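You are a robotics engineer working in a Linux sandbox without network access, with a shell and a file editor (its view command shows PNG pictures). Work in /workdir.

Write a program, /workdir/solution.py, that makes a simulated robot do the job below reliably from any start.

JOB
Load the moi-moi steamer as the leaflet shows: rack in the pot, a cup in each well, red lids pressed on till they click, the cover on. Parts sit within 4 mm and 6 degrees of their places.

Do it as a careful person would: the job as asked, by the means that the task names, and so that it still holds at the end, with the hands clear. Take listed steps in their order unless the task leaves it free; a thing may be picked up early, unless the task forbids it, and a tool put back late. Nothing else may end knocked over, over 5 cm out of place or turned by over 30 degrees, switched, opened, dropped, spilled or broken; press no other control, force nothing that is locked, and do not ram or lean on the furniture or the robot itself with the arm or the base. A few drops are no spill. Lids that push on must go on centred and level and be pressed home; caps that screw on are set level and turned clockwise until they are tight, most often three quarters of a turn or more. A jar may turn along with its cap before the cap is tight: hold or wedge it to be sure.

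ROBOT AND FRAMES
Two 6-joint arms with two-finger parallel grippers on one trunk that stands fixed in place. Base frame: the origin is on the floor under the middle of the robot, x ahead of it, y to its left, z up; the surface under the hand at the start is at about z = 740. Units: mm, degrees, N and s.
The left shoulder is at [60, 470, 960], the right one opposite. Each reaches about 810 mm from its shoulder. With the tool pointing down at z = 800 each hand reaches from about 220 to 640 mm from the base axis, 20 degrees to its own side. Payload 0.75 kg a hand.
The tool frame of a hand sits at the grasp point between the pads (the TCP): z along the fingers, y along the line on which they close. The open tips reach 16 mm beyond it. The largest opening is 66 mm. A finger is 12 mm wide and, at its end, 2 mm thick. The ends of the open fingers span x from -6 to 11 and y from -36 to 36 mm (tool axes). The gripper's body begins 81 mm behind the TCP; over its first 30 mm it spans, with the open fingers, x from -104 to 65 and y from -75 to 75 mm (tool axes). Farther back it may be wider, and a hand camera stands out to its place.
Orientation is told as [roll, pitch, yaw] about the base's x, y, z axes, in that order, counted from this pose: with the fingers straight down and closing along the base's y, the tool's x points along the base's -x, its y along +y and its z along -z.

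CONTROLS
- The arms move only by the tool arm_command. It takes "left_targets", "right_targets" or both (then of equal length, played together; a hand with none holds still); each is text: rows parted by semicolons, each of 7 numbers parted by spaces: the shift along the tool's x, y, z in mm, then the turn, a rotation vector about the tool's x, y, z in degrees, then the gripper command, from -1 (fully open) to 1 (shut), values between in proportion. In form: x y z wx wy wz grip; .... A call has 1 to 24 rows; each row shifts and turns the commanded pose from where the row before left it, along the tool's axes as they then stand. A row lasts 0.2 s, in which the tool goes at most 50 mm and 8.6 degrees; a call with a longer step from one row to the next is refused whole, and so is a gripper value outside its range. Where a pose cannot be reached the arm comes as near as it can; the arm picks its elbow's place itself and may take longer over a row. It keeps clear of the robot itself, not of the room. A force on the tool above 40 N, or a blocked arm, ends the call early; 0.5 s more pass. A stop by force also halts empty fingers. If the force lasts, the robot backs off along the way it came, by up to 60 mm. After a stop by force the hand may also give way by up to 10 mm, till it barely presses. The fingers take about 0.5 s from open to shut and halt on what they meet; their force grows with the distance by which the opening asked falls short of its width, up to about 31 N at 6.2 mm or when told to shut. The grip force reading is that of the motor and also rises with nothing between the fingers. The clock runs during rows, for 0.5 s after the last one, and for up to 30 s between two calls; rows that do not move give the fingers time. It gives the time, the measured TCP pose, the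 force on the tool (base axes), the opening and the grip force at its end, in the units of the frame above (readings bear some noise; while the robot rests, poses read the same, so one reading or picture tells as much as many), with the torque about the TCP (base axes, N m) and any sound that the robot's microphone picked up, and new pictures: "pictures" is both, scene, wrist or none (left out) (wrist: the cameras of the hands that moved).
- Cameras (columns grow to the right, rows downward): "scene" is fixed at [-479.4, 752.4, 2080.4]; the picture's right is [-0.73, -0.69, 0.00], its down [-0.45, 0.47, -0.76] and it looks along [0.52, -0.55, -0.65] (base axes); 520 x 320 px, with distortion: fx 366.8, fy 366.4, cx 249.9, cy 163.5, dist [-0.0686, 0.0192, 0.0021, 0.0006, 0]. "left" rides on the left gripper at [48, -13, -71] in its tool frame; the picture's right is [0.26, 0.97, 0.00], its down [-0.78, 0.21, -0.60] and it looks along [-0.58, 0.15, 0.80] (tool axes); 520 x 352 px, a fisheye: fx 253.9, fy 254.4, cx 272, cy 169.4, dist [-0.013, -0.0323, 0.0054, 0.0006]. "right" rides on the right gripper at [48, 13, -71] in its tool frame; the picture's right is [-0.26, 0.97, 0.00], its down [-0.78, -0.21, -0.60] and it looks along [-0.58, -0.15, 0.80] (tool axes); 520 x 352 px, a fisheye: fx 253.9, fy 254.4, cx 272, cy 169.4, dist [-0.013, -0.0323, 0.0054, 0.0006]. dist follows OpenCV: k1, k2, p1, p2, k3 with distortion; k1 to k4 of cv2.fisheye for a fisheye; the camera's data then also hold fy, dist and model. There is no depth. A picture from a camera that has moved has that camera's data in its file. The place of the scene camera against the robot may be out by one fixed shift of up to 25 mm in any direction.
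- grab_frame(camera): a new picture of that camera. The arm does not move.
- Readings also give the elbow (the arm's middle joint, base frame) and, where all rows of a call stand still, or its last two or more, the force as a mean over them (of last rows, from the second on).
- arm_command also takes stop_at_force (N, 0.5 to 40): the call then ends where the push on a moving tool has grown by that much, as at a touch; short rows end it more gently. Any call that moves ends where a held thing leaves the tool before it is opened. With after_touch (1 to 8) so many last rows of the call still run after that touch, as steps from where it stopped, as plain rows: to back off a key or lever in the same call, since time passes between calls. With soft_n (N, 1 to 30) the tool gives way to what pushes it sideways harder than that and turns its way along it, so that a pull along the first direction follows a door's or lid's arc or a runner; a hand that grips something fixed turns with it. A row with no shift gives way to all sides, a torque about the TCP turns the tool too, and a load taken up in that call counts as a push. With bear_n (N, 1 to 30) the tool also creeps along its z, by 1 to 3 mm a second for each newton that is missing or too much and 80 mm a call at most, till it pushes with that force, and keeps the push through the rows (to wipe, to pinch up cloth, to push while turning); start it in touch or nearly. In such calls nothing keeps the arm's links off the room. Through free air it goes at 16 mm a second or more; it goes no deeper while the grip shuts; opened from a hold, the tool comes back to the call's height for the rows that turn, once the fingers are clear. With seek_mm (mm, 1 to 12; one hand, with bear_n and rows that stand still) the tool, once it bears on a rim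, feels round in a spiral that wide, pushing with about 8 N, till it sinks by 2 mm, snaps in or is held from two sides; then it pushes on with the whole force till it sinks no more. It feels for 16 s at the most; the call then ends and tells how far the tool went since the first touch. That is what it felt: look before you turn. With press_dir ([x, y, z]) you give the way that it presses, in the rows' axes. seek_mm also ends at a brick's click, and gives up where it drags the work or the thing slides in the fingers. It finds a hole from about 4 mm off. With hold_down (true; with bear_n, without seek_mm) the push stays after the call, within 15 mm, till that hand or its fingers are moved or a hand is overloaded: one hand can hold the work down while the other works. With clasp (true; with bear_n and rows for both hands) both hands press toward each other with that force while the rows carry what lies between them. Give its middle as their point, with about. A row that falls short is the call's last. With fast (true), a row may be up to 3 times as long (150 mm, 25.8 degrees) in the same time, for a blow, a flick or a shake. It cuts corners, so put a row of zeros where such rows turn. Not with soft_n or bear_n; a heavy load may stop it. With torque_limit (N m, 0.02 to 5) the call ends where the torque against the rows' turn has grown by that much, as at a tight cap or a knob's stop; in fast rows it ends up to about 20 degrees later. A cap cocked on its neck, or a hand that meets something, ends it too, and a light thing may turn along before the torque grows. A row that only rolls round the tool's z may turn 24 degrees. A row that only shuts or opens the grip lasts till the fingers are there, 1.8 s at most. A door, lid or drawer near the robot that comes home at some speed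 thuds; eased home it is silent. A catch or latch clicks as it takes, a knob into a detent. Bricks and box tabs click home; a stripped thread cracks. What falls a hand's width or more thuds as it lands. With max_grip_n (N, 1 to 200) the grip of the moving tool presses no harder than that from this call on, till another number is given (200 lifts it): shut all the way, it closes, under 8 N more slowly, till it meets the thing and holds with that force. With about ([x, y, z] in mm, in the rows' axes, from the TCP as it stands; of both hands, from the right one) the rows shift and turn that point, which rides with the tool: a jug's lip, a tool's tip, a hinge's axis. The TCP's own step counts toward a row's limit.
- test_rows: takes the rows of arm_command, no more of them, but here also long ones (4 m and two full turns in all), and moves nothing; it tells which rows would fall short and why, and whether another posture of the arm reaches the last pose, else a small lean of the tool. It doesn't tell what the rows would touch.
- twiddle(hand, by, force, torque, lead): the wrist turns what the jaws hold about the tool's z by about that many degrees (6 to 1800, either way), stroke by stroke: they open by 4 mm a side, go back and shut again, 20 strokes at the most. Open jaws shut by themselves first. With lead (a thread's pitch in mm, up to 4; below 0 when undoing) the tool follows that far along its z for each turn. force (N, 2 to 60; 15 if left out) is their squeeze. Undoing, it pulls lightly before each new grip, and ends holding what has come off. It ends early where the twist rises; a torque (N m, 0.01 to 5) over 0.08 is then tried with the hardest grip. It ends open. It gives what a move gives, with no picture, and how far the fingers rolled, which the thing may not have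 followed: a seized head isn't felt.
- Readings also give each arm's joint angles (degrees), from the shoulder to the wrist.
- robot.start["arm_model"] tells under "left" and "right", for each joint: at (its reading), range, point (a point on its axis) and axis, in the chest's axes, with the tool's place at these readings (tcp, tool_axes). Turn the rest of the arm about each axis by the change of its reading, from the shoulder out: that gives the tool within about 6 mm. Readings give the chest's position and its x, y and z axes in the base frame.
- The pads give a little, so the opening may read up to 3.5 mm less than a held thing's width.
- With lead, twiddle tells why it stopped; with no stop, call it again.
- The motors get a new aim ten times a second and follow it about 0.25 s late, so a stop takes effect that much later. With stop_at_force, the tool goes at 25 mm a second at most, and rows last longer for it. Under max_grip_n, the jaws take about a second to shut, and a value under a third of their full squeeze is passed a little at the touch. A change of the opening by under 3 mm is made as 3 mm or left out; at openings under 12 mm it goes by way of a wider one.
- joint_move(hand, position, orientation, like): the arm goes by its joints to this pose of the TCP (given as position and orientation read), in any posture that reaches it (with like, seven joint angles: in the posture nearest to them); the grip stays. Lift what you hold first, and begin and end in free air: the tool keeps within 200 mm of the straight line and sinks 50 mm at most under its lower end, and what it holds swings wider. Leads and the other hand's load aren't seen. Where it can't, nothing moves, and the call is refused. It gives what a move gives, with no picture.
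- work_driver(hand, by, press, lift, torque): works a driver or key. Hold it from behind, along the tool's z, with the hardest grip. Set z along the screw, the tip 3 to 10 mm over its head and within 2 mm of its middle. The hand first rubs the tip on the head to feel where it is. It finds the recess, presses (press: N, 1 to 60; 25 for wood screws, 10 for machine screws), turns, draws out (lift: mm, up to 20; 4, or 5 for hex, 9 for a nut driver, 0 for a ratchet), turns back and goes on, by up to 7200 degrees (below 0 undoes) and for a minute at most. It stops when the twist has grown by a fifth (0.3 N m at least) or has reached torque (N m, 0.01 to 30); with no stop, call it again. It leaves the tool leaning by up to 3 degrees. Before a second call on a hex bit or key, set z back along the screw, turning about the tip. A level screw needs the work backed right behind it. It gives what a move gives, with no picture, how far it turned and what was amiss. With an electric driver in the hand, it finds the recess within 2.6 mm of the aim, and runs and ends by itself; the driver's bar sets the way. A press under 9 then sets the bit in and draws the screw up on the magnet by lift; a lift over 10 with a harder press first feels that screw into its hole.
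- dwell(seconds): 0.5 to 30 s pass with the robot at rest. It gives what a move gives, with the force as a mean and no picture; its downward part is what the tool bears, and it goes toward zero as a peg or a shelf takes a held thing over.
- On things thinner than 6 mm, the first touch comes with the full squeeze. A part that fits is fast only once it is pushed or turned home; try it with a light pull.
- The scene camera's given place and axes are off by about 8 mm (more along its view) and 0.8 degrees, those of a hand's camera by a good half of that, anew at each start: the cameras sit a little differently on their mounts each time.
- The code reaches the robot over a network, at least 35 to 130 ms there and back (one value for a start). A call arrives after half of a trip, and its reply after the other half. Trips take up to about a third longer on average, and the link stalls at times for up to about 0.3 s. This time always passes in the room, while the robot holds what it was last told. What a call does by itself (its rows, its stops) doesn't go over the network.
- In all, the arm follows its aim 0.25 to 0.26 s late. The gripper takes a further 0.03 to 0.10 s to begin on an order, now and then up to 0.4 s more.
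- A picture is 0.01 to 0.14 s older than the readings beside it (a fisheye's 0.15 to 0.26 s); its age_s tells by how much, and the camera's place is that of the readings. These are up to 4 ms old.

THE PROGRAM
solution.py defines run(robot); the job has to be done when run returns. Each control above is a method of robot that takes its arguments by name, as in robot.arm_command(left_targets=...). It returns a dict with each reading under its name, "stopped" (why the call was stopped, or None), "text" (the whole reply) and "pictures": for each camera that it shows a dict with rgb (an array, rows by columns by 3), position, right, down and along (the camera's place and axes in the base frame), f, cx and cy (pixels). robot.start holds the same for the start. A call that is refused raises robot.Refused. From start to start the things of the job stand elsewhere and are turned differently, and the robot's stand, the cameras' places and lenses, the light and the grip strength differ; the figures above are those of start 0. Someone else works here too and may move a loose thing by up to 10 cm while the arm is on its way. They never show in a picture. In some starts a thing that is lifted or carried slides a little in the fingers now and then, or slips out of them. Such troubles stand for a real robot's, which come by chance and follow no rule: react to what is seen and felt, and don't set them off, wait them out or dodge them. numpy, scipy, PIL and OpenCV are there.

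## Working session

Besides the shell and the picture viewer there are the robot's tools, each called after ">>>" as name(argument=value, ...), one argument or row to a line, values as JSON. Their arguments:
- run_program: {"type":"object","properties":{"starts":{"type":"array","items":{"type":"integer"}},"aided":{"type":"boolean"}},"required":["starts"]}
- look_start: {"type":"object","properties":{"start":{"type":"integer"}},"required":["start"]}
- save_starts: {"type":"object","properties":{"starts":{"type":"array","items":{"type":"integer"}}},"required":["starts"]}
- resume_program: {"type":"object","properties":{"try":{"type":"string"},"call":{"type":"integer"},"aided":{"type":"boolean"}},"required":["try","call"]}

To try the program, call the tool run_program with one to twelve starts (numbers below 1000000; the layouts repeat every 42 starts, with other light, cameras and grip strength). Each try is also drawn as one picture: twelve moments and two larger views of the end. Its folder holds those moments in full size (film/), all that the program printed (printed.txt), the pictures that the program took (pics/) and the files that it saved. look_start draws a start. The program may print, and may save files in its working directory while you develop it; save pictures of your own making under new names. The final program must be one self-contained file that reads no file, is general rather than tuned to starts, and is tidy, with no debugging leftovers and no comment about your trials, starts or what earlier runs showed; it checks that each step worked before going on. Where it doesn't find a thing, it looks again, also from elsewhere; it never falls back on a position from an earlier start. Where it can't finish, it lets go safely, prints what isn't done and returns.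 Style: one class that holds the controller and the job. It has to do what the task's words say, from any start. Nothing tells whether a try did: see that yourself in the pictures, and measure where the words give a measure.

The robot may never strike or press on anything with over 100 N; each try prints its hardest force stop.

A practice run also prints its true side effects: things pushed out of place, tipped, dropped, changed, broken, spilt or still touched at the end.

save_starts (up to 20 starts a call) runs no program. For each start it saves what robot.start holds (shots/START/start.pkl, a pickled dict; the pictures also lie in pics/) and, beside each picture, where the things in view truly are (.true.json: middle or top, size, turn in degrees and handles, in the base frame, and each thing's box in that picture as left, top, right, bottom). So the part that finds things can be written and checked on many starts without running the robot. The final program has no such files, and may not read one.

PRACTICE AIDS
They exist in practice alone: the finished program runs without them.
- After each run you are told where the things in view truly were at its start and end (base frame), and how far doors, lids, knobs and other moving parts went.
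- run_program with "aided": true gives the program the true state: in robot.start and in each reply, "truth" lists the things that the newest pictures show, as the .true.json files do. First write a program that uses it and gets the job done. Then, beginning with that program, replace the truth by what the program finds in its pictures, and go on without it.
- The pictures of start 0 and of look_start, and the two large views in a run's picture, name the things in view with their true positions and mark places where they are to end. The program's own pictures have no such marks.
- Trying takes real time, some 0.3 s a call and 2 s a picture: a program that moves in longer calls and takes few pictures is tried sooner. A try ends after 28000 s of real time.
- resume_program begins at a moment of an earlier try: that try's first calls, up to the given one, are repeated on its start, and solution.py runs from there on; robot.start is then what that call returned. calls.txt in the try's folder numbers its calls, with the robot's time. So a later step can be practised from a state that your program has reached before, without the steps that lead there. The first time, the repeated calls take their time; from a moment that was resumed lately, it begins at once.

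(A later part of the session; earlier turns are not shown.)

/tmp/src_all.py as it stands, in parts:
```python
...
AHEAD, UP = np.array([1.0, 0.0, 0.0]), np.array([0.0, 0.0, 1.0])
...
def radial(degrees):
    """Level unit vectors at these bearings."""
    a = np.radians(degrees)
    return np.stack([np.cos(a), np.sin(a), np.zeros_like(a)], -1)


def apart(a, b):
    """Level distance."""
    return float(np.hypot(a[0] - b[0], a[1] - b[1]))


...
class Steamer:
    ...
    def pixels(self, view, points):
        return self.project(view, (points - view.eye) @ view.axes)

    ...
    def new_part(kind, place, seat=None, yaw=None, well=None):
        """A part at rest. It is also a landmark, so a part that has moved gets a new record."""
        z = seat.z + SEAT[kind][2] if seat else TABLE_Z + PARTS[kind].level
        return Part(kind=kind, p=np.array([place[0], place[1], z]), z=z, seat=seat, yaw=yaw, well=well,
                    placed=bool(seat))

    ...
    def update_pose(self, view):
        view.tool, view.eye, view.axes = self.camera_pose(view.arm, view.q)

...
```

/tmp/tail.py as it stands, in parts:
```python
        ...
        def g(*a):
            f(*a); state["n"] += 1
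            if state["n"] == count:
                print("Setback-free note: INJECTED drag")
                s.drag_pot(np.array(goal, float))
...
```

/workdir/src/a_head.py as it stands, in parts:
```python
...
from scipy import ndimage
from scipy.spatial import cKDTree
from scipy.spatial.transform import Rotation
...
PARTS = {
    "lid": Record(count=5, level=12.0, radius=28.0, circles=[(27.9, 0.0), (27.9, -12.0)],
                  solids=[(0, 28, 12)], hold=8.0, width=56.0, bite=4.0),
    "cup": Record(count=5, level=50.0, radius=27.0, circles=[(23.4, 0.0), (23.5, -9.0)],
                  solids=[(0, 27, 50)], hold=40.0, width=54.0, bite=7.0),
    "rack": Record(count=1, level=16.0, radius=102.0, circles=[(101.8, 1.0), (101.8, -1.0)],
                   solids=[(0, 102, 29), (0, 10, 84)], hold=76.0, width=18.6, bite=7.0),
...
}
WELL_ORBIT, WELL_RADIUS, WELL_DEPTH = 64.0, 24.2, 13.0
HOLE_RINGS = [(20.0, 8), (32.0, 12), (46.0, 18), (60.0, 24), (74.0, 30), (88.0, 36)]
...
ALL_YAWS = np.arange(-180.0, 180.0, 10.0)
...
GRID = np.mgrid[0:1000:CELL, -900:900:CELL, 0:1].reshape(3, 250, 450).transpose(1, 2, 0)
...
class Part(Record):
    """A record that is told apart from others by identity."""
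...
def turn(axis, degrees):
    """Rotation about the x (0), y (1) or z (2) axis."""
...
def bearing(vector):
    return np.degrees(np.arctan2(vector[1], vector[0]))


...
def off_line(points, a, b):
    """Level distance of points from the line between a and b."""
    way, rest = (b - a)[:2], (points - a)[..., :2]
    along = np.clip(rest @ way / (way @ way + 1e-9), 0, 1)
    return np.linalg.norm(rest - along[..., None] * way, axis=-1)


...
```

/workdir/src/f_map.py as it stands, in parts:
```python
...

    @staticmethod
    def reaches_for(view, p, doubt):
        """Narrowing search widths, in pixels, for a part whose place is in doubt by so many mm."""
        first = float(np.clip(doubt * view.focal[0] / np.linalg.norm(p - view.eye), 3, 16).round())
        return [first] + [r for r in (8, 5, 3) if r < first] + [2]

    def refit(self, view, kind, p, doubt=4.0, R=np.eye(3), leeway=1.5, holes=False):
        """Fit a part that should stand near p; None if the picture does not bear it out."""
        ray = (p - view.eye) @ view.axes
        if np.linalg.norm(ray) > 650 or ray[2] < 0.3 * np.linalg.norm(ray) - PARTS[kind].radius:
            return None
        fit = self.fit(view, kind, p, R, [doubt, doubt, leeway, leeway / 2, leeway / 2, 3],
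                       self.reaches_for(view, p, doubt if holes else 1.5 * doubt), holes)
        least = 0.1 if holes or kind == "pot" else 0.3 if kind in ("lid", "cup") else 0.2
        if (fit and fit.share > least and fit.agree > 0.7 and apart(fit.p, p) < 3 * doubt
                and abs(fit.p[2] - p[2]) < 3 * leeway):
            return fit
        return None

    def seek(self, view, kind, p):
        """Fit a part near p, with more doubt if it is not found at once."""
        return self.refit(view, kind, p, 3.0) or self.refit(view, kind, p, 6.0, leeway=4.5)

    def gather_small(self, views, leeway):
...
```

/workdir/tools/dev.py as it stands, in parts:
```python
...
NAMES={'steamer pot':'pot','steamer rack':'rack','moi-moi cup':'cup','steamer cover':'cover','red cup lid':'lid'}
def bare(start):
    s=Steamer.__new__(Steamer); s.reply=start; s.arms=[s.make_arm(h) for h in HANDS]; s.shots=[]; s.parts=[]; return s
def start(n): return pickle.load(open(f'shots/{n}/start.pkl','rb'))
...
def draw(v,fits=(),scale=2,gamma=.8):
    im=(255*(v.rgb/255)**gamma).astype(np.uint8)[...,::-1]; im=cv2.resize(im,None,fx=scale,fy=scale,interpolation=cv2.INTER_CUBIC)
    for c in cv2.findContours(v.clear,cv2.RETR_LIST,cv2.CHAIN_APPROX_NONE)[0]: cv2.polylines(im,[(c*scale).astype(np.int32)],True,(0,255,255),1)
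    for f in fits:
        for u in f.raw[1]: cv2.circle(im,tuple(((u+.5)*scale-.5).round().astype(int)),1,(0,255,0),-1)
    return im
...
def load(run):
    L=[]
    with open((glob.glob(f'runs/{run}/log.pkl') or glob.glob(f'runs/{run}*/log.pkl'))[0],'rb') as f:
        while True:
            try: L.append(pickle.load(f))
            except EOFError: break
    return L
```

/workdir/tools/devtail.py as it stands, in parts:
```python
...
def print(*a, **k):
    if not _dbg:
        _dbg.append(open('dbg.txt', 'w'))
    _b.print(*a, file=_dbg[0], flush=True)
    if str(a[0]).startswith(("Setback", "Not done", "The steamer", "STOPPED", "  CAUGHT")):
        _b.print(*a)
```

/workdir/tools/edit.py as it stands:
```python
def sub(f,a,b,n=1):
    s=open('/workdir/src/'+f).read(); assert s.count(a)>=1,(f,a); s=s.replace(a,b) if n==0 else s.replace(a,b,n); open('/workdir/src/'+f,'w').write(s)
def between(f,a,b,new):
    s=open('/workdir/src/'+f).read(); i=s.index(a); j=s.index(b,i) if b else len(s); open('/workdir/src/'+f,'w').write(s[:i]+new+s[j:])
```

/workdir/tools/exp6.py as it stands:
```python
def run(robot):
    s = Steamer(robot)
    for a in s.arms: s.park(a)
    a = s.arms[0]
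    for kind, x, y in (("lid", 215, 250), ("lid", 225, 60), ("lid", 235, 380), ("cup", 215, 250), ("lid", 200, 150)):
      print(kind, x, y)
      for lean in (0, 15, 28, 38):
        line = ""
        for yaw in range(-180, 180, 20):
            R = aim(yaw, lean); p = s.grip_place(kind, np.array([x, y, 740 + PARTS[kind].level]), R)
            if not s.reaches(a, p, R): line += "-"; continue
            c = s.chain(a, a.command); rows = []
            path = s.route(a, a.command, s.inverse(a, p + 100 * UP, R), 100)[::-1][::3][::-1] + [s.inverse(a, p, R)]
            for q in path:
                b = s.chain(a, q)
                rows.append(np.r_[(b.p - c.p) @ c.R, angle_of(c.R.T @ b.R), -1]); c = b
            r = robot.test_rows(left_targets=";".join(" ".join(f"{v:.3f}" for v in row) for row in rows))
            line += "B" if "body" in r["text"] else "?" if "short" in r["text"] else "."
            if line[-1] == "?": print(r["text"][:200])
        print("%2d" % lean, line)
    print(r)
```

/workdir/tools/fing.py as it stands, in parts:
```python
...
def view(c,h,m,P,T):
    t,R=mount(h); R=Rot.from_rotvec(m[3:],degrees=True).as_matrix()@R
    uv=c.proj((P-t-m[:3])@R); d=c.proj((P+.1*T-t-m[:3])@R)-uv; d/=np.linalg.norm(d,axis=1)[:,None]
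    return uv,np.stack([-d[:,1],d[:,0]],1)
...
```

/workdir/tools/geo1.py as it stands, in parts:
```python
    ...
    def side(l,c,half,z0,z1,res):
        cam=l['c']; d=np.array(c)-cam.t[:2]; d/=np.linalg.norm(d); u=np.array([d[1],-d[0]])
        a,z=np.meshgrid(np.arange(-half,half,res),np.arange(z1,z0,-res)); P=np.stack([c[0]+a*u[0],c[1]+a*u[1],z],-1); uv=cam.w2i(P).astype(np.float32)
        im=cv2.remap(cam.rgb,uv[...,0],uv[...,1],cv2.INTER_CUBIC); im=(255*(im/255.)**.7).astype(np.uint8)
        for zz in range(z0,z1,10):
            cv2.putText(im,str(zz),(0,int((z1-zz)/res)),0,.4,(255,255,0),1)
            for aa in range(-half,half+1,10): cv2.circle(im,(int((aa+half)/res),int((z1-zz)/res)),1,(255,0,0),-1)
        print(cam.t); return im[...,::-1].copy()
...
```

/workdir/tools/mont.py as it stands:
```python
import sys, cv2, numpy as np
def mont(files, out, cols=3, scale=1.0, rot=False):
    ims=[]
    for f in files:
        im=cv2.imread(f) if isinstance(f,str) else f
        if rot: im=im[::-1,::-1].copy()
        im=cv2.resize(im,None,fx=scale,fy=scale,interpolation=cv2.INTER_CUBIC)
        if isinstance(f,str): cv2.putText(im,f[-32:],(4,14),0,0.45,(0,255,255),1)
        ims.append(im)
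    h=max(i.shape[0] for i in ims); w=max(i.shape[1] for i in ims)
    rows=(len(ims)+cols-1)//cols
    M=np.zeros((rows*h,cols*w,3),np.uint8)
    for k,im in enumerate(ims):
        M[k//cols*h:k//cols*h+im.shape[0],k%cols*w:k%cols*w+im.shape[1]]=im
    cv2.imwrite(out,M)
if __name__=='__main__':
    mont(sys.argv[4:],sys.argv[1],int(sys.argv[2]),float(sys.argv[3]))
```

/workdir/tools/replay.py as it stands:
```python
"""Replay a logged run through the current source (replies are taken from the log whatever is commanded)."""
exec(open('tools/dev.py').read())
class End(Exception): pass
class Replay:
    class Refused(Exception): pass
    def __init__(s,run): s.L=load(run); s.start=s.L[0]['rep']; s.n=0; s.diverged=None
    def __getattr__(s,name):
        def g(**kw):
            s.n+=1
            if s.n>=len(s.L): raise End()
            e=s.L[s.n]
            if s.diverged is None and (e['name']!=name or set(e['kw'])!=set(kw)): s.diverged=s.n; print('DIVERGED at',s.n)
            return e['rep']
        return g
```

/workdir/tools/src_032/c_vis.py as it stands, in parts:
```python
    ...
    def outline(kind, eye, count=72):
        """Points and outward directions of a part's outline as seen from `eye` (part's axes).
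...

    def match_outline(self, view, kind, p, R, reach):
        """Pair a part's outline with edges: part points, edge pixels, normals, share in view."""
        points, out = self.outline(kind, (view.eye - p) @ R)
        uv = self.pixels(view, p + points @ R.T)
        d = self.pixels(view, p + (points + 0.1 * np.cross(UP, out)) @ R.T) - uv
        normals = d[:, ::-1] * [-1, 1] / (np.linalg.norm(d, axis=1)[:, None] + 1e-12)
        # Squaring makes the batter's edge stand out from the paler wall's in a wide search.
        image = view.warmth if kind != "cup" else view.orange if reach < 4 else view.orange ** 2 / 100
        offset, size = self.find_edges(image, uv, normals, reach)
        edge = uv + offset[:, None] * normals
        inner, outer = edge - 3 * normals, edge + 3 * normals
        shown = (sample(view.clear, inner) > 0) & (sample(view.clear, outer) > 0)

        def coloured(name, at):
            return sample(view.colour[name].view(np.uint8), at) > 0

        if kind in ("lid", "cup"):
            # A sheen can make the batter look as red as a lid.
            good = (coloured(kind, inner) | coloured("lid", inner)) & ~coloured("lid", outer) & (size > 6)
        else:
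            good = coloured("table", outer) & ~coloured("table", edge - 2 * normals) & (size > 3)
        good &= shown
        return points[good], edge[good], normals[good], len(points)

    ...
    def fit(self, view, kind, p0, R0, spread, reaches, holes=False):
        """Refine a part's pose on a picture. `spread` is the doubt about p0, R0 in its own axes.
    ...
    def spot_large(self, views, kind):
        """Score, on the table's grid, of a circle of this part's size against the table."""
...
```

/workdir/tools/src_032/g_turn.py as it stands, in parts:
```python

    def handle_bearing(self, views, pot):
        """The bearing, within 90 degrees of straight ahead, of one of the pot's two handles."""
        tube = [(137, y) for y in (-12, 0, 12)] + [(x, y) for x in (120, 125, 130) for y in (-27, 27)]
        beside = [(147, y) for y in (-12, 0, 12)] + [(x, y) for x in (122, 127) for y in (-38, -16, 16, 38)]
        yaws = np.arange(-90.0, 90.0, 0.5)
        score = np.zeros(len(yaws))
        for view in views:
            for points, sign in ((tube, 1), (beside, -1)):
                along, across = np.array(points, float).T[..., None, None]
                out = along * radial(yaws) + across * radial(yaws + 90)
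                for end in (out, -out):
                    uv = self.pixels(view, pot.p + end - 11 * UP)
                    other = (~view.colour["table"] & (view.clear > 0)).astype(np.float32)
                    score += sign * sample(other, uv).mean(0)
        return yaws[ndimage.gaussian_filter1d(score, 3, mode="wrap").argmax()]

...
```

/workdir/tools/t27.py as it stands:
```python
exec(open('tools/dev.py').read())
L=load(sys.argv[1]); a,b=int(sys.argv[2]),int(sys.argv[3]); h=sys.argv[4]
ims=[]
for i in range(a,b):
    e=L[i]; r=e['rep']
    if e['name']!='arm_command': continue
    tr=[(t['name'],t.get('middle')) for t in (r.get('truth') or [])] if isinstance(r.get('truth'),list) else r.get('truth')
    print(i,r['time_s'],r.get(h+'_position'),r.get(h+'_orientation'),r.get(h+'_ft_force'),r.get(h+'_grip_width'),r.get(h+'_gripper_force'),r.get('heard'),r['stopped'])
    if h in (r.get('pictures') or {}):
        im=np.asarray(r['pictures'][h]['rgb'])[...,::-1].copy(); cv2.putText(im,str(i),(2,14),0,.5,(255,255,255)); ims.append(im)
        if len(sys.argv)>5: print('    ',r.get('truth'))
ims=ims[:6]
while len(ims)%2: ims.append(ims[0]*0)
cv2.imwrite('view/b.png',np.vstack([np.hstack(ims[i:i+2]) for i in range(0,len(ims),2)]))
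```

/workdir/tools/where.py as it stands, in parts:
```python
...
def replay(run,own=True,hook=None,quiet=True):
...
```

```bash
cd /workdir && grep -v "miss\|press\|  aim\|  seen\|   down\|drag " runs/033_start6/dbg.txt | cut -c1-230; cat tools/t44.py
```

```text
Setback-free note: scenario ('tuck', 'cup', (239, 387), (210, 387))
survey rack(559,336) cover(571,-222) pot(547,47) cup(502,513) cup(345,81) cup(270,284) cup(239,386) cup(343,543) lid(390,-137) lid(688,-397) lid(626,-519) lid(383,-440) lid(389,-325)
    again
    again
    again
  grip [-0.94 -0.66  0.53] 52.6 33.2
Setback: INJECTED tuck
survey rack(559,336) cover(570,-222) pot(546,47) cup(502,513) cup(211,386) cup(269,284) cup(344,82) cup(343,543) lid(389,-137) lid(389,-325) lid(626,-519) lid(688,-397) lid(382,-440)
Setback-free note: 13 [('cup', array([211., 386.])), ('cup', array([269., 284.]))]
aside cup [269.31 284.02 790.07] [280. 176. 790.] left 15 -60.0 -50.0
  grip [ 0.2  -0.21  0.34] 52.5 33.2
  load [0.45 0.29 0.35] [0.21 0.35 0.  ] 0.84 1.0 52.5
  load [-0.02 -0.   -0.06] [-0.04  0.14  0.  ] 0.85 1.0 52.5
  load [ 0.1  -0.07 -0.2 ] [-0.11 -0.16  0.  ] 0.85 1.0 52.5
  noted [ 0.77 -0.55 -0.05] 0.92 0.2
aside cup [343.05 542.93 790.03] [416. 600. 790.] left 15 0.0 20.0
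    again
  grip [-0.22  0.35 -1.23] 53.0 33.1
  load [-0.62  0.34  0.71] [-0.1   0.68  0.  ] 0.77 1.0 53.0
STOPPED stopped in row 5 (left hand): the held thing left the tool; the commanded pose is now the measured one []
Setback: a part slipped from the fingers
survey rack(559,336) cover(570,-222) pot(546,47) cup(501,512) cup(282,173) cup(211,385) lid(389,-137) cup(344,81) lid(687,-397) lid(626,-519) lid(389,-324) lid(382,-440)
survey rack(559,336) cover(570,-222) pot(546,47) cup(501,513) cup(281,174) cup(211,385) lid(389,-137) cup(344,81) lid(687,-397) lid(626,-519) lid(389,-324) lid(382,-439)
Setback-free note: 12 [('cup', array([211., 385.]))]
  draw [54.74 -0.43 -0.98] [-0.1  0.   2.1] 66.0
  draw [3.49 1.23 3.11] [ 4.4  0.8 -4.7] 66.0
  draw [58.45 -2.78  2.36] [-10.7  -0.5  18.8] 52.6
Setback: a cup lay at the robot's stand
survey rack(559,336) cover(570,-222) pot(546,47) cup(501,513) cup(263,384) cup(344,82) cup(282,174) lid(389,-137) lid(389,-324) lid(626,-518) lid(688,-396) lid(382,-440)
survey rack(558,336) cover(570,-222) pot(546,47) cup(501,513) cup(263,384) cup(344,82) cup(281,174) lid(389,-137) lid(389,-324) lid(626,-518) lid(687,-396) lid(382,-439)
Setback-free note: 12 [('cup', array([263., 384.]))]
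exec(open('tools/where.py').read().split("if __name__")[0])
run,P,kind,nth=sys.argv[1],np.array(eval(sys.argv[2]),float),sys.argv[3],int(sys.argv[4])
def hook(g,s,r):
    S=g['Steamer']; ot=S.take_stock; cnt=[0]
    def ts(self,views):
        ot(self,views); cnt[0]+=1
        if cnt[0]<nth: return
        ims=[]
        for v in views:
            self.update_pose(v); uv=self.pixels(v,P)
            if ((P-v.eye)@v.axes)[2]<0 or not sample(v.clear,uv[None])[0]: continue
            o=''
            for k in ('lid','cup'):
                for p in self.spot_small(v,k,740+PARTS[k].level):
                    if apart(p,P)>60: continue
                    fit=self.fit(v,k,p,np.eye(3),[12,12,3,.6,.6,1],self.reaches_for(v,p,9.))
                    if fit:
                        u=self.pixels(v,fit.p+42*radial(ALL_YAWS)); sh=sample(v.clear,u)>0
                        o+=f' | {k} {fit.p.round()} sh {fit.share:.2f} ag {fit.agree:.2f} tilt {tilt_of(fit.R):.1f} tab {(sample(v.colour["table"].view(np.uint8),u)*sh).sum()/sh.sum():.2f}'
                    else: o+=f' | {k} nofit'
            print(v.n,v.arm.hand,v.eye.round(),o)
            im=cv2.copyMakeBorder(draw(v,scale=1,gamma=.8),40,40,40,40,0); x,y=uv.astype(int); im=cv2.resize(im[y:y+80,x:x+80],None,fx=2,fy=2); cv2.putText(im,str(v.n),(2,14),0,.5,(255,255,255)); ims.append(im)
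        ims=ims[:12]
        while len(ims)%6: ims.append(ims[0]*0)
        cv2.imwrite('view/b.png',np.vstack([np.hstack(ims[i:i+6]) for i in range(0,len(ims),6)]))
        raise End()
    S.take_stock=ts
replay(run,hook=hook)
```

```bash
cd /workdir && timeout 570 python3 tools/t44.py 033_start6 "(335,608,775)" cup 4 2>&1 | tail -20; python3 - <<'E'
import sys; sys.path.insert(0,'tools')
exec(open('tools/dev.py').read())
L=load('033_start6')
last=None
for e in L:
    for t in e['rep'].get('truth') or []:
        if t['name']=='moi-moi cup' and t['centre'][1]>530 and t['centre'][0]<450:
            s=str({k:t[k] for k in ('centre','tilt','foot_top_z','size')})
            if s!=last: print(e['n'],s); last=s
E
```

```text
129 left [ 252.  417. 1135.] 
134 left [ 443.  192. 1053.] 
140 right [ 459. -509. 1078.] 
146 left [ 416.  387. 1112.] 
150 left [ 440.  161. 1051.] 
151 left [ 258.  128. 1128.] 
156 right [ 423. -465. 1077.] 
0 {'centre': [343.0, 544.0, 765.0], 'tilt': 0, 'foot_top_z': [740.0, 790.0], 'size': [54.0, 54.0, 50.0]}
125 {'centre': [342.0, 545.0, 765.0], 'tilt': 0, 'foot_top_z': [740.0, 791.0], 'size': [54.0, 54.0, 50.0]}
126 {'centre': [343.0, 548.0, 797.0], 'tilt': 0, 'foot_top_z': [771.0, 822.0], 'size': [54.0, 54.0, 50.0]}
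127 {'centre': [335.0, 608.0, 765.0], 'tilt': 81, 'foot_top_z': [731.0, 798.0], 'size': [54.0, 54.0, 50.0]}
```

```bash
cd /workdir && python3 tools/t27.py 033_start6 121 130 left | cut -c1-220; python3 - <<'E'
import sys; sys.path.insert(0,'tools')
exec(open('tools/dev.py').read())
L=load('033_start6')
for e in L[125:128]:
    print(e['n'],e['rep']['text'][:400].replace('\n',' | '))
    for r in e['kw'].get('left_targets','').split(';'): print('    ',np.array(r.split(),float))
E
cat runs/033_start6/printed.txt | head; ls runs/033_start6/film
```

```text
121 224.4 [340.5, 544.3, 806.0] [-1.1, -13.6, 3.1] [-2.9, -2.7, 2.4] 66.0 0.0 None None
122 225.9 [341.2, 544.6, 800.1] [-1.2, -13.5, 3.1] [-3.1, -2.1, 3.1] 66.0 0.1 None None
123 227.3 [342.0, 545.0, 794.5] [-1.2, -13.6, 3.1] [-1.5, -2.1, 3.3] 66.0 0.0 None None
124 228.8 [342.5, 545.2, 787.3] [-1.2, -13.5, 3.3] [-2.7, -1.7, 2.8] 66.0 0.0 None None
125 230.2 [342.8, 545.8, 787.7] [-0.9, -13.4, 3.0] [-4.5, -1.3, 1.7] 53.0 33.1 None None
126 232.0 [343.6, 548.7, 819.2] [-0.8, -13.7, 3.5] [-0.1, 0.4, -4.9] 53.0 33.3 None None
127 234.3 [344.0, 547.3, 928.7] [-1.1, -14.1, 3.4] [1.1, 1.6, 0.2] 0.0 24.6 None stopped in row 5 (left hand): the held thing left the tool; the commanded pose is now the measured one
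128 235.9 [343.9, 547.0, 928.7] [-1.2, -14.0, 3.5] [1.0, 0.3, 0.4] 66.0 0.0 None None
129 238.3 [288.5, 416.8, 1056.8] [-0.1, 8.2, -17.5] [-4.6, 1.6, -4.5] 66.0 0.2 None None
125 time_s: 230.2 | left_position: [342.8, 545.8, 787.7] | left_orientation: [-0.9, -13.4, 3.0] | left_ft_force: [-4.5, -1.3, 1.7] | left_mean force: [-2.67, -0.94, 2.12] | left_moment: [0.01, -0.11, -0.02] | left_grip_width: 53.0 | left_gripper_force: 33.1 | left_joint angles: [-18.0, 9.3, 0.0, 142.6, 16.0, 16.0, -30.2] | left_elbow: [162.0, 502.9, 1246.0] | right_position: [347.8, -503.6, 1000.9] | right_orientation: [-0
     [0. 0. 0. 0. 0. 0. 1.]
     [0. 0. 0. 0. 0. 0. 1.]
     [0. 0. 0. 0. 0. 0. 1.]
126 time_s: 232.0 | left_position: [343.6, 548.7, 819.2] | left_orientation: [-0.8, -13.7, 3.5] | left_ft_force: [-0.1, 0.4, -4.9] | left_mean force: [-0.52, 0.54, -5.72] | left_moment: [0.06, -0.07, -0.02] | left_grip_width: 53.0 | left_gripper_force: 33.3 | left_joint angles: [-18.4, 2.7, 0.0, 141.5, 11.0, 23.1, -24.6] | left_elbow: [129.9, 493.1, 1256.9] | right_position: [347.8, -503.7, 1000.9] | right_orientation: [-0
     [ -8.82   2.62 -10.66  -0.62  -1.28  -0.28   1.  ]
     [-2.41 -0.23 -9.79  0.02 -0.01  0.01  1.  ]
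     [-2.41 -0.23 -9.79  0.02 -0.01  0.01  1.  ]
     [-1.2  -0.12 -4.9   0.01 -0.    0.    1.  ]
     [0. 0. 0. 0. 0. 0. 1.]
     [0. 0. 0. 0. 0. 0. 1.]
127 time_s: 234.3 | left_position: [344.0, 547.3, 928.7] | left_orientation: [-1.1, -14.1, 3.4] | left_ft_force: [1.1, 1.6, 0.2] | left_moment: [-0.08, 0.09, 0.01] | left_grip_width: 0.0 | left_gripper_force: 24.6 | left_joint angles: [-18.4, -14.2, 0.0, 132.7, 6.2, 48.4, -18.8] | left_elbow: [45.0, 465.1, 1264.8] | right_position: [347.8, -503.7, 1000.9] | right_orientation: [-0.8, -2.7, -1.5] | right_ft_force: [1.2, 0.8,
     [ -3.35  -0.29 -13.45   0.03  -0.01   0.02   1.  ]
     [ -6.7   -0.59 -26.9    0.05  -0.01   0.03   1.  ]
     [ -6.69  -0.6  -26.89   0.05  -0.01   0.03   1.  ]
     [ -6.68  -0.62 -26.88   0.05  -0.01   0.03   1.  ]
     [ -3.34  -0.32 -13.43   0.02  -0.01   0.02   1.  ]
Setback-free note: scenario ('tuck', 'cup', (239, 387), (210, 387))
Setback: INJECTED tuck
Setback-free note: 13 [('cup', array([211., 386.])), ('cup', array([269., 284.]))]
STOPPED stopped in row 5 (left hand): the held thing left the tool; the commanded pose is now the measured one []
Setback: a part slipped from the fingers
Setback-free note: 12 [('cup', array([211., 385.]))]
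Setback: a cup lay at the robot's stand
Setback-free note: 12 [('cup', array([263., 384.]))]
00_0s.png
01_30s.png
02_60s.png
03_77s.png
04_101s.png
05_130s.png
06_172s.png
07_212s.png
08_264s.png
09_312s.png
10_389s.png
11_467s.png
```

View /workdir/view/b.png

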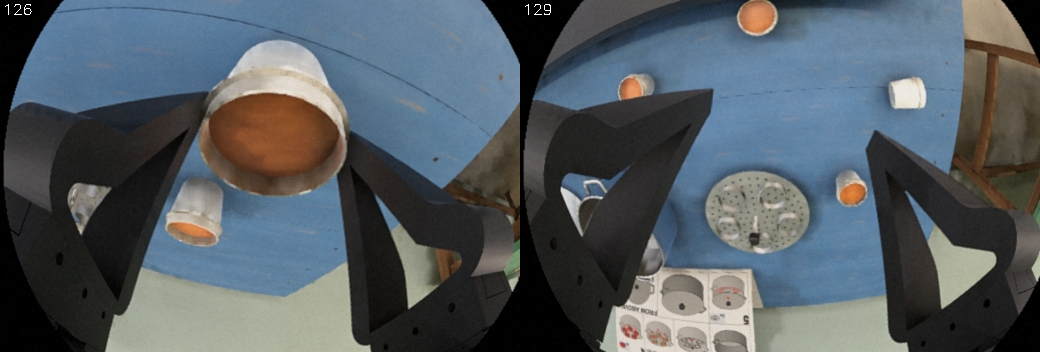

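```bash
cd /workdir && cat > tools/t54.py <<'E'
exec(open('tools/dev.py').read())
import os
runs=sorted(d[5:] for d in glob.glob('runs/0*') if int(d[5:8])>=int(sys.argv[1]) and os.path.exists(d+'/dbg.txt'))
for run in runs:
    txt=open(f'runs/{run}/dbg.txt').read()
    if 'left the tool' not in txt and 'slipped' not in txt: continue
    L=load(run)
    for i,e in enumerate(L):
        r=e['rep']
        if 'left the tool' in str(r.get('stopped')):
            h='left' if 'left hand' in r['stopped'] else 'right'
            j=i-1
            while L[j-1]['rep'].get(h+'_grip_width',0)<62 and j>0 and L[j-1]['name']!='start' and L[j-1]['rep'].get(h+'_gripper_force',0)>5: j-=1
            P=lambda k:np.array(L[k]['rep'][h+'_position'])
            w=L[i-1]['rep'][h+'_grip_width']
            T=[t for t in r.get('truth') or [] if t['name'] in NAMES]
            t=min(T,key=lambda t:apart(t['centre'],P(i-1))) if T else None
            print(run,i,h,'w',w,'grip call',j,'t',round(L[i-1]['rep']['time_s']-L[j]['rep']['time_s'],1),round(r['time_s']-L[j]['rep']['time_s'],1),'lift before',(P(i-1)-P(j))[2].round(),'after',(P(i)-P(j)).round(),r['stopped'][8:16],r.get('heard'),t and (NAMES[t['name']],t['tilt'],(np.array(t['centre'])-P(j))[:2].round()))
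print(len(runs))
E
timeout 570 python3 tools/t54.py 18
```

```text
024_start12 299 left w 53.0 grip call 298 t 0.0 1.8 lift before 0.0 after [-0.  0. 31.] in row 5 None ('cup', 0, array([1., 2.]))
024_start4 98 left w 19.3 grip call 96 t 1.7 3.6 lift before 22.0 after [ -2.  -2. 113.] in row 4 None ('rack', 0, array([-3., -1.]))
024_start4 209 left w 53.1 grip call 207 t 1.8 3.9 lift before 28.0 after [ -4.   1. 142.] in row 5 None ('cup', 0, array([14., 23.]))
024_start9 54 left w 52.7 grip call 49 t 7.2 8.9 lift before 66.0 after [ 85. 198.  43.] in row 3 None ('cup', 0, array([ 70., 167.]))
025_start13 139 left w 19.2 grip call 138 t 0.0 2.1 lift before 0.0 after [ 1.  1. 29.] in row 6 None ('rack', 0, array([-4.,  2.]))
025_start18 93 left w 52.5 grip call 89 t 4.8 6.8 lift before 145.0 after [-63.  74.  65.] in row 6 None ('cup', 0, array([-39.,  83.]))
027_start22 260 left w 52.8 grip call 259 t 0.0 2.1 lift before 0.0 after [ 2.  1. 30.] in row 6 None ('cup', 0, array([ 3., -6.]))
027_start29 590 right w 31.2 grip call 588 t 1.8 3.6 lift before 24.0 after [ -4.   2. 105.] in row 4 None ('cover', 0, array([ 1., -7.]))
027_start30 290 left w 53.3 grip call 289 t 0.0 2.6 lift before 0.0 after [ 2.  1. 34.] in row 6 None ('cup', 0, array([ 1., 14.]))
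032_start33 216 left w 53.3 grip call 215 t 0.0 1.9 lift before 0.0 after [-1. -0. 30.] in row 6 None ('cup', 0, array([-1.,  6.]))
032_start36 151 left w 18.9 grip call 149 t 1.8 3.7 lift before 20.0 after [-1.  2. 77.] in row 3 None ('rack', 0, array([-2., 12.]))
032_start36 333 left w 53.0 grip call 332 t 0.0 2.3 lift before 0.0 after [-2.  1. 29.] in row 6 None ('cup', 0, array([ 5., 24.]))
032_start39 93 right w 53.3 grip call 92 t 0.0 2.1 lift before 0.0 after [-1. -0. 29.] in row 6 None ('cup', 0, array([-10.,   5.]))
033_start6 127 left w 53.0 grip call 125 t 1.8 4.1 lift before 32.0 after [  1.   2. 141.] in row 5 None ('cup', 81, array([-8., 62.]))
57
```

```bash
cd /workdir && cat > tools/t55.py <<'E'
exec(open('tools/where.py').read().split("if __name__")[0])
keep=[]
def hook(g,s,r):
    S=g['Steamer']; of=S.fresh_view
    def fv(self,arm):
        v=of(self,arm)
        if v.n in (126,) or 128<v.n<158: keep.append(v)
        if v.n==126: v.load=arm.load
        if v.n>=158: raise End()
        return v
    S.fresh_view=fv
s,ev=replay('033_start6',hook=hook)
for v in keep: s.update_pose(v)
for a in s.arms: a.load=None
out=[]
for v in keep:
    d=dict(vars(v)); d['arm']=v.arm.hand; d['shot']=None; d['tool']=vars(v.tool)
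    if 'load' in d: d['load']=vars(d['load'])
    out.append(d)
pickle.dump((out,[(p.kind,p.p) for p in s.parts]),open('/tmp/tipped.pkl','wb'))
E
timeout 570 python3 tools/t55.py; cat > tools/t56.py <<'E'
exec(open('tools/dev.py').read())
V,parts=pickle.load(open('/tmp/tipped.pkl','rb')); V=[Record(**d) for d in V]
s=bare(start(0)); v=V[0]
p=v.tool['p']+v.tool['R']@v.load['p']; R=v.tool['R']@v.load['R']
im=draw(v,scale=3)
for r,h,c in eval(sys.argv[1]):
    for u in s.pixels(v,p+(r*radial(np.arange(0,360,4.))+(h-50)*UP)@R.T): cv2.circle(im,tuple(((u+.5)*3-.5).round().astype(int).tolist()),1,c,-1)
cv2.imwrite('view/a.png',im[60:660,500:1150])
E
python3 tools/t56.py "[(25,50,(0,255,0)),(27,42,(255,0,0)),(27,38,(0,0,255)),(20.5,0,(0,255,0))]"
```

```text
(no output)
```

View /workdir/view/a.png

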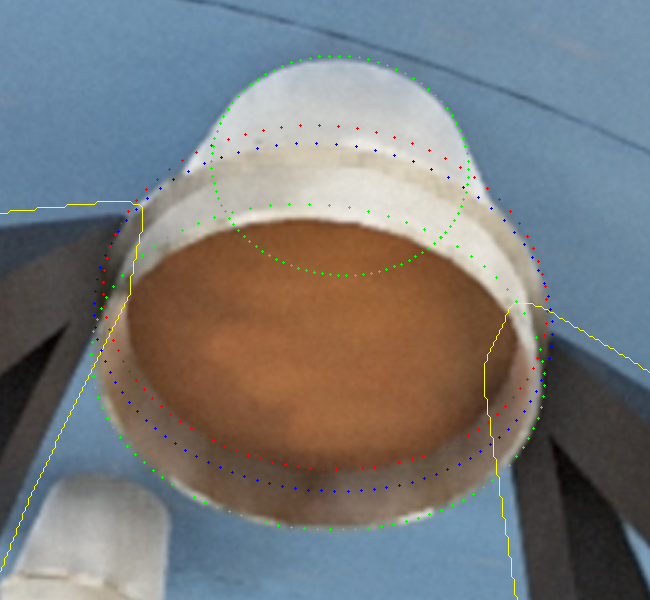

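```bash
cd /workdir && python3 - <<'E'
exec(open('tools/edit.py').read())
sub('a_head.py','''    "rack": Record(count=1''','''    "fallen cup": Record(count=0, level=26.7, radius=27.0, solids=[(0, 44, 54)], hold=26.7, width=54.0, bite=7.0),
    "rack": Record(count=1''')
sub('a_head.py','''WELL_ORBIT, WELL_RADIUS''','''# A fallen cup has its origin in the middle of its bead, and its mouth toward its x axis.
CUP_PROFILE, FALLEN_TILT = [(20.3, -40.0), (27.0, -1.0), (27.0, 1.5), (25.0, 10.0)], 80.5
WELL_ORBIT, WELL_RADIUS''')
sub('c_vis.py','''    def match_outline(self, view, kind, p, R, reach):
        """Pair a part's outline with edges: part points, edge pixels, normals, share in view."""
        points, out = self.outline(kind, (view.eye - p) @ R)
''','''    @staticmethod
    def fallen_outline(eye, count=72):
        """The same for a cup on its side."""
        wall = np.vstack([r * radial(ALL_YAWS) + h * UP for r, h in CUP_PROFILE]) @ turn(1, FALLEN_TILT).T
        flat = ((wall - eye) / np.maximum(eye[2] - wall[:, 2:], 1.0))[:, :2]
        corners = ConvexHull(flat).vertices
        corners = np.r_[corners, corners[0]]
        sides = np.diff(flat[corners], axis=0)
        ends = np.r_[0.0, np.cumsum(np.linalg.norm(sides, axis=1))]
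        along = ends[-1] * (np.arange(count) + 0.5) / count
        points = np.stack([np.interp(along, ends, column) for column in wall[corners].T], 1)
        return points, radial(bearing(sides[np.searchsorted(ends, along) - 1].T) - 90)

    def match_outline(self, view, kind, p, R, reach):
        """Pair a part's outline with edges: part points, edge pixels, normals, share in view."""
        eye = (view.eye - p) @ R
        points, out = self.fallen_outline(eye) if kind == "fallen cup" else self.outline(kind, eye)
''')
sub('a_head.py','import cKDTree','import ConvexHull, cKDTree')
sub('f_map.py','''    def seek(self, view, kind, p):
        """Fit a part near p, with more doubt if it is not found at once."""
        return self.refit(view, kind, p, 3.0) or self.refit(view, kind, p, 6.0, leeway=4.5)
''','''    def seek(self, view, kind, p, R=np.eye(3)):
        """Fit a part near p, with more doubt if it is not found at once."""
        return self.refit(view, kind, p, 3.0, R) or self.refit(view, kind, p, 6.0, R, 4.5)
''')
sub('f_map.py','''    def handle_bearing(''','''    def find_fallen(self, views):
        """Find a cup that lies on its side, by the pose that suits all pictures best. Returns a list."""
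        kind = "fallen cup"
        score = self.spot_large(views, kind)
        for part in self.parts:
            score[off_line(GRID, part.p, part.p) < PARTS[part.kind].radius + 20] = 0
        trials = []
        for _ in range(4):
            middle = self.new_part(kind, GRID[np.unravel_index(score.argmax(), score.shape)]).p
            score[off_line(GRID, middle, middle) < 40] = 0
            for yaw in ALL_YAWS[::2]:
                fits = [(view, self.refit(view, kind, middle + 15 * radial(yaw), 5.0, turn(2, yaw))) for view in views]
                trials.append([(view, fit) for view, fit in fits if fit and fit.share > 0.5 and fit.agree > 0.85])
        fits = max(trials, key=lambda fits: sum(fit.share for _, fit in fits))
        print("  fallen", [(v.n if hasattr(v, "n") else 0, f.p.round(), round(bearing(f.R[:, 0])), round(f.share, 2), round(f.agree, 2)) for v, f in fits], np.sort([sum(f.share for _, f in t) for t in trials])[-6:])  # dbg
        return fits

    def handle_bearing(''')
E
cat > tools/t57.py <<'E'
exec(open('tools/dev.py').read())
V,parts=pickle.load(open('/tmp/tipped.pkl','rb')); V=[Record(**d) for d in V][1:]
s=bare(start(0)); s.parts=[Part(kind=k,p=p) for k,p in parts]
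print([v.n for v in V])
for W in (V[:14],V[14:],V):
    t=time.time(); fits=s.find_fallen(W); print(time.time()-t)
ims=[]
for v,f in fits:
    im=cv2.copyMakeBorder(draw(v,[f],scale=3),120,120,120,120,0); x,y=(s.pixels(v,f.p)*3).astype(int); ims.append(im[y:y+240,x:x+240])
ims=ims[:8]
while len(ims)%4: ims.append(ims[0]*0)
cv2.imwrite('view/a.png',np.vstack([np.hstack(ims[i:i+4]) for i in range(0,len(ims),4)]))
E
python3 tools/t57.py
```

```text
[129, 130, 131, 132, 133, 134, 135, 137, 138, 139, 140, 141, 142, 143, 145, 146, 147, 148, 149, 150, 151, 153, 154, 155, 156, 157]Traceback (most recent call last):
  File "<stdin>", line 36, in <module>
  File "<string>", line 2, in sub
AssertionError: ('f_map.py', '    def handle_bearing(')
Traceback (most recent call last):
  File "/workdir/tools/t57.py", line 6, in <module>
    t=time.time(); fits=s.find_fallen(W); print(time.time()-t)
                        ^^^^^^^^^^^^^
AttributeError: 'Steamer' object has no attribute 'find_fallen'. Did you mean: 'find_large'?
```

```bash
cd /workdir && cat >> src/f_map.py <<'E'
    def find_fallen(self, views):
        """Pairs of view and fit for a cup on its side, in the pose that suits the pictures best."""
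        kind = "fallen cup"
        score = self.spot_large(views, kind)
        for part in self.parts:
            score[off_line(GRID, part.p, part.p) < PARTS[part.kind].radius + 20] = 0
        trials = []
        for _ in range(4):
            middle = self.new_part(kind, GRID[np.unravel_index(score.argmax(), score.shape)]).p
            score[off_line(GRID, middle, middle) < 40] = 0
            for yaw in ALL_YAWS[::2]:
                fits = [(view, self.refit(view, kind, middle + 15 * radial(yaw), 5.0, turn(2, yaw))) for view in views]
                trials.append([(view, fit) for view, fit in fits if fit and fit.share > 0.5 and fit.agree > 0.85])
        fits = max(trials, key=lambda fits: sum(fit.share for _, fit in fits))
        print("  fallen", [(getattr(v, "n", 0), f.p.round().tolist(), round(bearing(f.R[:, 0])), round(f.share, 2), round(f.agree, 2)) for v, f in fits], np.array([sum(f.share for _, f in t) for t in trials]).reshape(4, -1).round(1).tolist())  # dbg
        return fits

E
tail -22 src/f_map.py | head -8; python3 tools/t57.py | sed 's/np.float64//g'
```

```text
                        self.add_sighting(view, part, fit)
            else:
                scores[kind][off_line(GRID, part.p, part.p) < 25] = 0
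        self.calibrate()
        return found
    def find_fallen(self, views):
        """Pairs of view and fit for a cup on its side, in the pose that suits the pictures best."""
        kind = "fallen cup"
[129, 130, 131, 132, 133, 134, 135, 137, 138, 139, 140, 141, 142, 143, 145, 146, 147, 148, 149, 150, 151, 153, 154, 155, 156, 157]
  fallen [(129, [334.0, 620.0, 767.0], 98, (0.92), (0.92)), (134, [334.0, 617.0, 768.0], 99, (1.0), (1.0))] [[0.0, 0.0, 0.0, 0.0, 0.0, 0.0, 0.0, 0.0, 0.0, 0.0, 0.0, 0.0, 0.0, 0.0, 0.0, 0.0, 0.0, 0.0], [0.0, 0.0, 0.0, 0.0, 0.0, 0.0, 0.0, 0.0, 0.0, 0.0, 0.0, 0.0, 0.0, 0.0, 0.0, 0.0, 0.0, 0.0], [0.0, 0.0, 0.0, 0.0, 0.0, 0.0, 0.0, 0.0, 0.0, 0.0, 0.0, 0.0, 0.0, 0.9, 1.9, 0.0, 0.0, 0.0], [0.0, 0.0, 0.0, 0.0, 0.0, 0.0, 0.0, 0.0, 0.0, 0.0, 0.0, 0.0, 0.0, 0.0, 0.0, 0.0, 0.0, 0.0]]
1.3917534351348877
  fallen [] [[0, 0, 0, 0, 0, 0, 0, 0, 0, 0, 0, 0, 0, 0, 0, 0, 0, 0], [0, 0, 0, 0, 0, 0, 0, 0, 0, 0, 0, 0, 0, 0, 0, 0, 0, 0], [0, 0, 0, 0, 0, 0, 0, 0, 0, 0, 0, 0, 0, 0, 0, 0, 0, 0], [0, 0, 0, 0, 0, 0, 0, 0, 0, 0, 0, 0, 0, 0, 0, 0, 0, 0]]
1.7442567348480225
  fallen [(134, [334.0, 617.0, 768.0], 99, (1.0), (1.0)), (150, [335.0, 618.0, 768.0], 99, (0.97), (1.0)), (151, [334.0, 616.0, 768.0], 100, (1.0), (1.0))] [[0.0, 0.0, 0.0, 0.0, 0.0, 0.0, 0.0, 0.0, 0.0, 0.0, 0.0, 0.0, 0.0, 0.0, 3.0, 0.0, 0.0, 0.0], [0.0, 0.0, 0.0, 0.0, 0.0, 0.0, 0.0, 0.0, 0.0, 0.0, 0.0, 0.0, 0.0, 0.0, 0.0, 0.0, 0.0, 0.0], [0.0, 0.0, 0.0, 0.0, 0.0, 0.0, 0.0, 0.0, 0.0, 0.0, 0.0, 0.0, 0.0, 0.0, 0.0, 0.0, 0.0, 0.0], [0.0, 0.0, 0.0, 0.0, 0.0, 0.0, 0.0, 0.0, 0.0, 0.0, 0.0, 0.0, 0.0, 0.0, 0.0, 0.0, 0.0, 0.0]]
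3.244682550430298
```

```bash
cd /workdir && python3 - <<'E'
exec(open('tools/edit.py').read())
between('f_map.py','    def find_fallen(',None,'''
    def find_fallen(self, views):
        """Pairs of view and fit for a cup on its side, in the pose that suits the pictures best."""
        kind, best = "fallen cup", []
        for view in views:
            score = self.spot_large([view], kind)
            for part in self.parts:
                score[off_line(GRID, part.p, part.p) < PARTS[part.kind].radius + 20] = 0
            middle = self.new_part(kind, GRID[np.unravel_index(score.argmax(), score.shape)]).p
            guesses = [self.fit(view, kind, middle + 15 * radial(yaw), turn(2, yaw), [8, 8, 1, 0.5, 0.5, 15],
                                self.reaches_for(view, middle, 12.0)) for yaw in ALL_YAWS[::2]]
            guess = max(filter(None, guesses), key=lambda fit: fit.share, default=None)
            if guess and guess.share > 0.6:
                fits = [(other, self.refit(other, kind, guess.p, 4.0, guess.R)) for other in views]
                fits = [(other, fit) for other, fit in fits if fit and fit.share > 0.5 and fit.agree > 0.85]
                print("  fallen", getattr(view, "n", 0), round(float(score.max()), 2), guess.p.round(), round(bearing(guess.R[:, 0])), round(guess.share, 2), [round(float(f.share), 2) for _, f in fits], np.array([g.share if g else 0 for g in guesses]).round(1).tolist())  # dbg
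                best = max(best, fits, key=lambda fits: sum(fit.share - 0.5 for _, fit in fits))
        return best

''')
E
python3 tools/t57.py | sed 's/np.float64//g'
```

```text
[129, 130, 131, 132, 133, 134, 135, 137, 138, 139, 140, 141, 142, 143, 145, 146, 147, 148, 149, 150, 151, 153, 154, 155, 156, 157]
  fallen 129 0.58 [334. 621. 767.] 97 0.92 [0.94, 1.0] [0.2, 0.4, 0.4, 0.4, 0.5, 0.2, 0.2, 0.3, 0.5, 0.5, 0.5, 0.4, 0.1, 0.9, 0.9, 0.9, 0.2, 0.2]
2.6969687938690186
  fallen 146 0.59 [334. 621. 767.] 99 0.86 [0.99, 0.97, 1.0] [0.4, 0.5, 0.5, 0.3, 0.3, 0.4, 0.3, 0.3, 0.3, 0.3, 0.3, 0.3, 0.2, 0.3, 0.9, 0.3, 0.1, 0.4]
  fallen 150 0.56 [335. 619. 767.] 98 0.97 [1.0, 0.97, 1.0] [0.3, 0.4, 0.2, 0.2, 0.2, 0.2, 0.1, 0.2, 0.4, 0.4, 0.3, 0.4, 0.2, 1.0, 1.0, 1.0, 0.7, 0.4]
  fallen 151 0.56 [334. 617. 767.] 100 1.0 [1.0, 0.97, 1.0] [0.4, 0.4, 0.3, 0.2, 0.2, 0.3, 0.0, 0.2, 0.3, 0.4, 0.4, 0.3, 0.3, 0.6, 1.0, 1.0, 0.3, 0.4]
2.6088409423828125
  fallen 129 0.58 [334. 621. 767.] 97 0.92 [0.94, 1.0, 0.99, 0.97, 1.0] [0.2, 0.4, 0.4, 0.4, 0.5, 0.2, 0.2, 0.3, 0.5, 0.5, 0.5, 0.4, 0.1, 0.9, 0.9, 0.9, 0.2, 0.2]
  fallen 146 0.59 [334. 621. 767.] 99 0.86 [0.94, 1.0, 0.99, 0.97, 1.0] [0.4, 0.5, 0.5, 0.3, 0.3, 0.4, 0.3, 0.3, 0.3, 0.3, 0.3, 0.3, 0.2, 0.3, 0.9, 0.3, 0.1, 0.4]
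  fallen 150 0.56 [335. 619. 767.] 98 0.97 [0.94, 1.0, 1.0, 0.97, 1.0] [0.3, 0.4, 0.2, 0.2, 0.2, 0.2, 0.1, 0.2, 0.4, 0.4, 0.3, 0.4, 0.2, 1.0, 1.0, 1.0, 0.7, 0.4]
  fallen 151 0.56 [334. 617. 767.] 100 1.0 [0.94, 1.0, 1.0, 0.97, 1.0] [0.4, 0.4, 0.3, 0.2, 0.2, 0.3, 0.0, 0.2, 0.3, 0.4, 0.4, 0.3, 0.3, 0.6, 1.0, 1.0, 0.3, 0.4]
5.827130556106567
```

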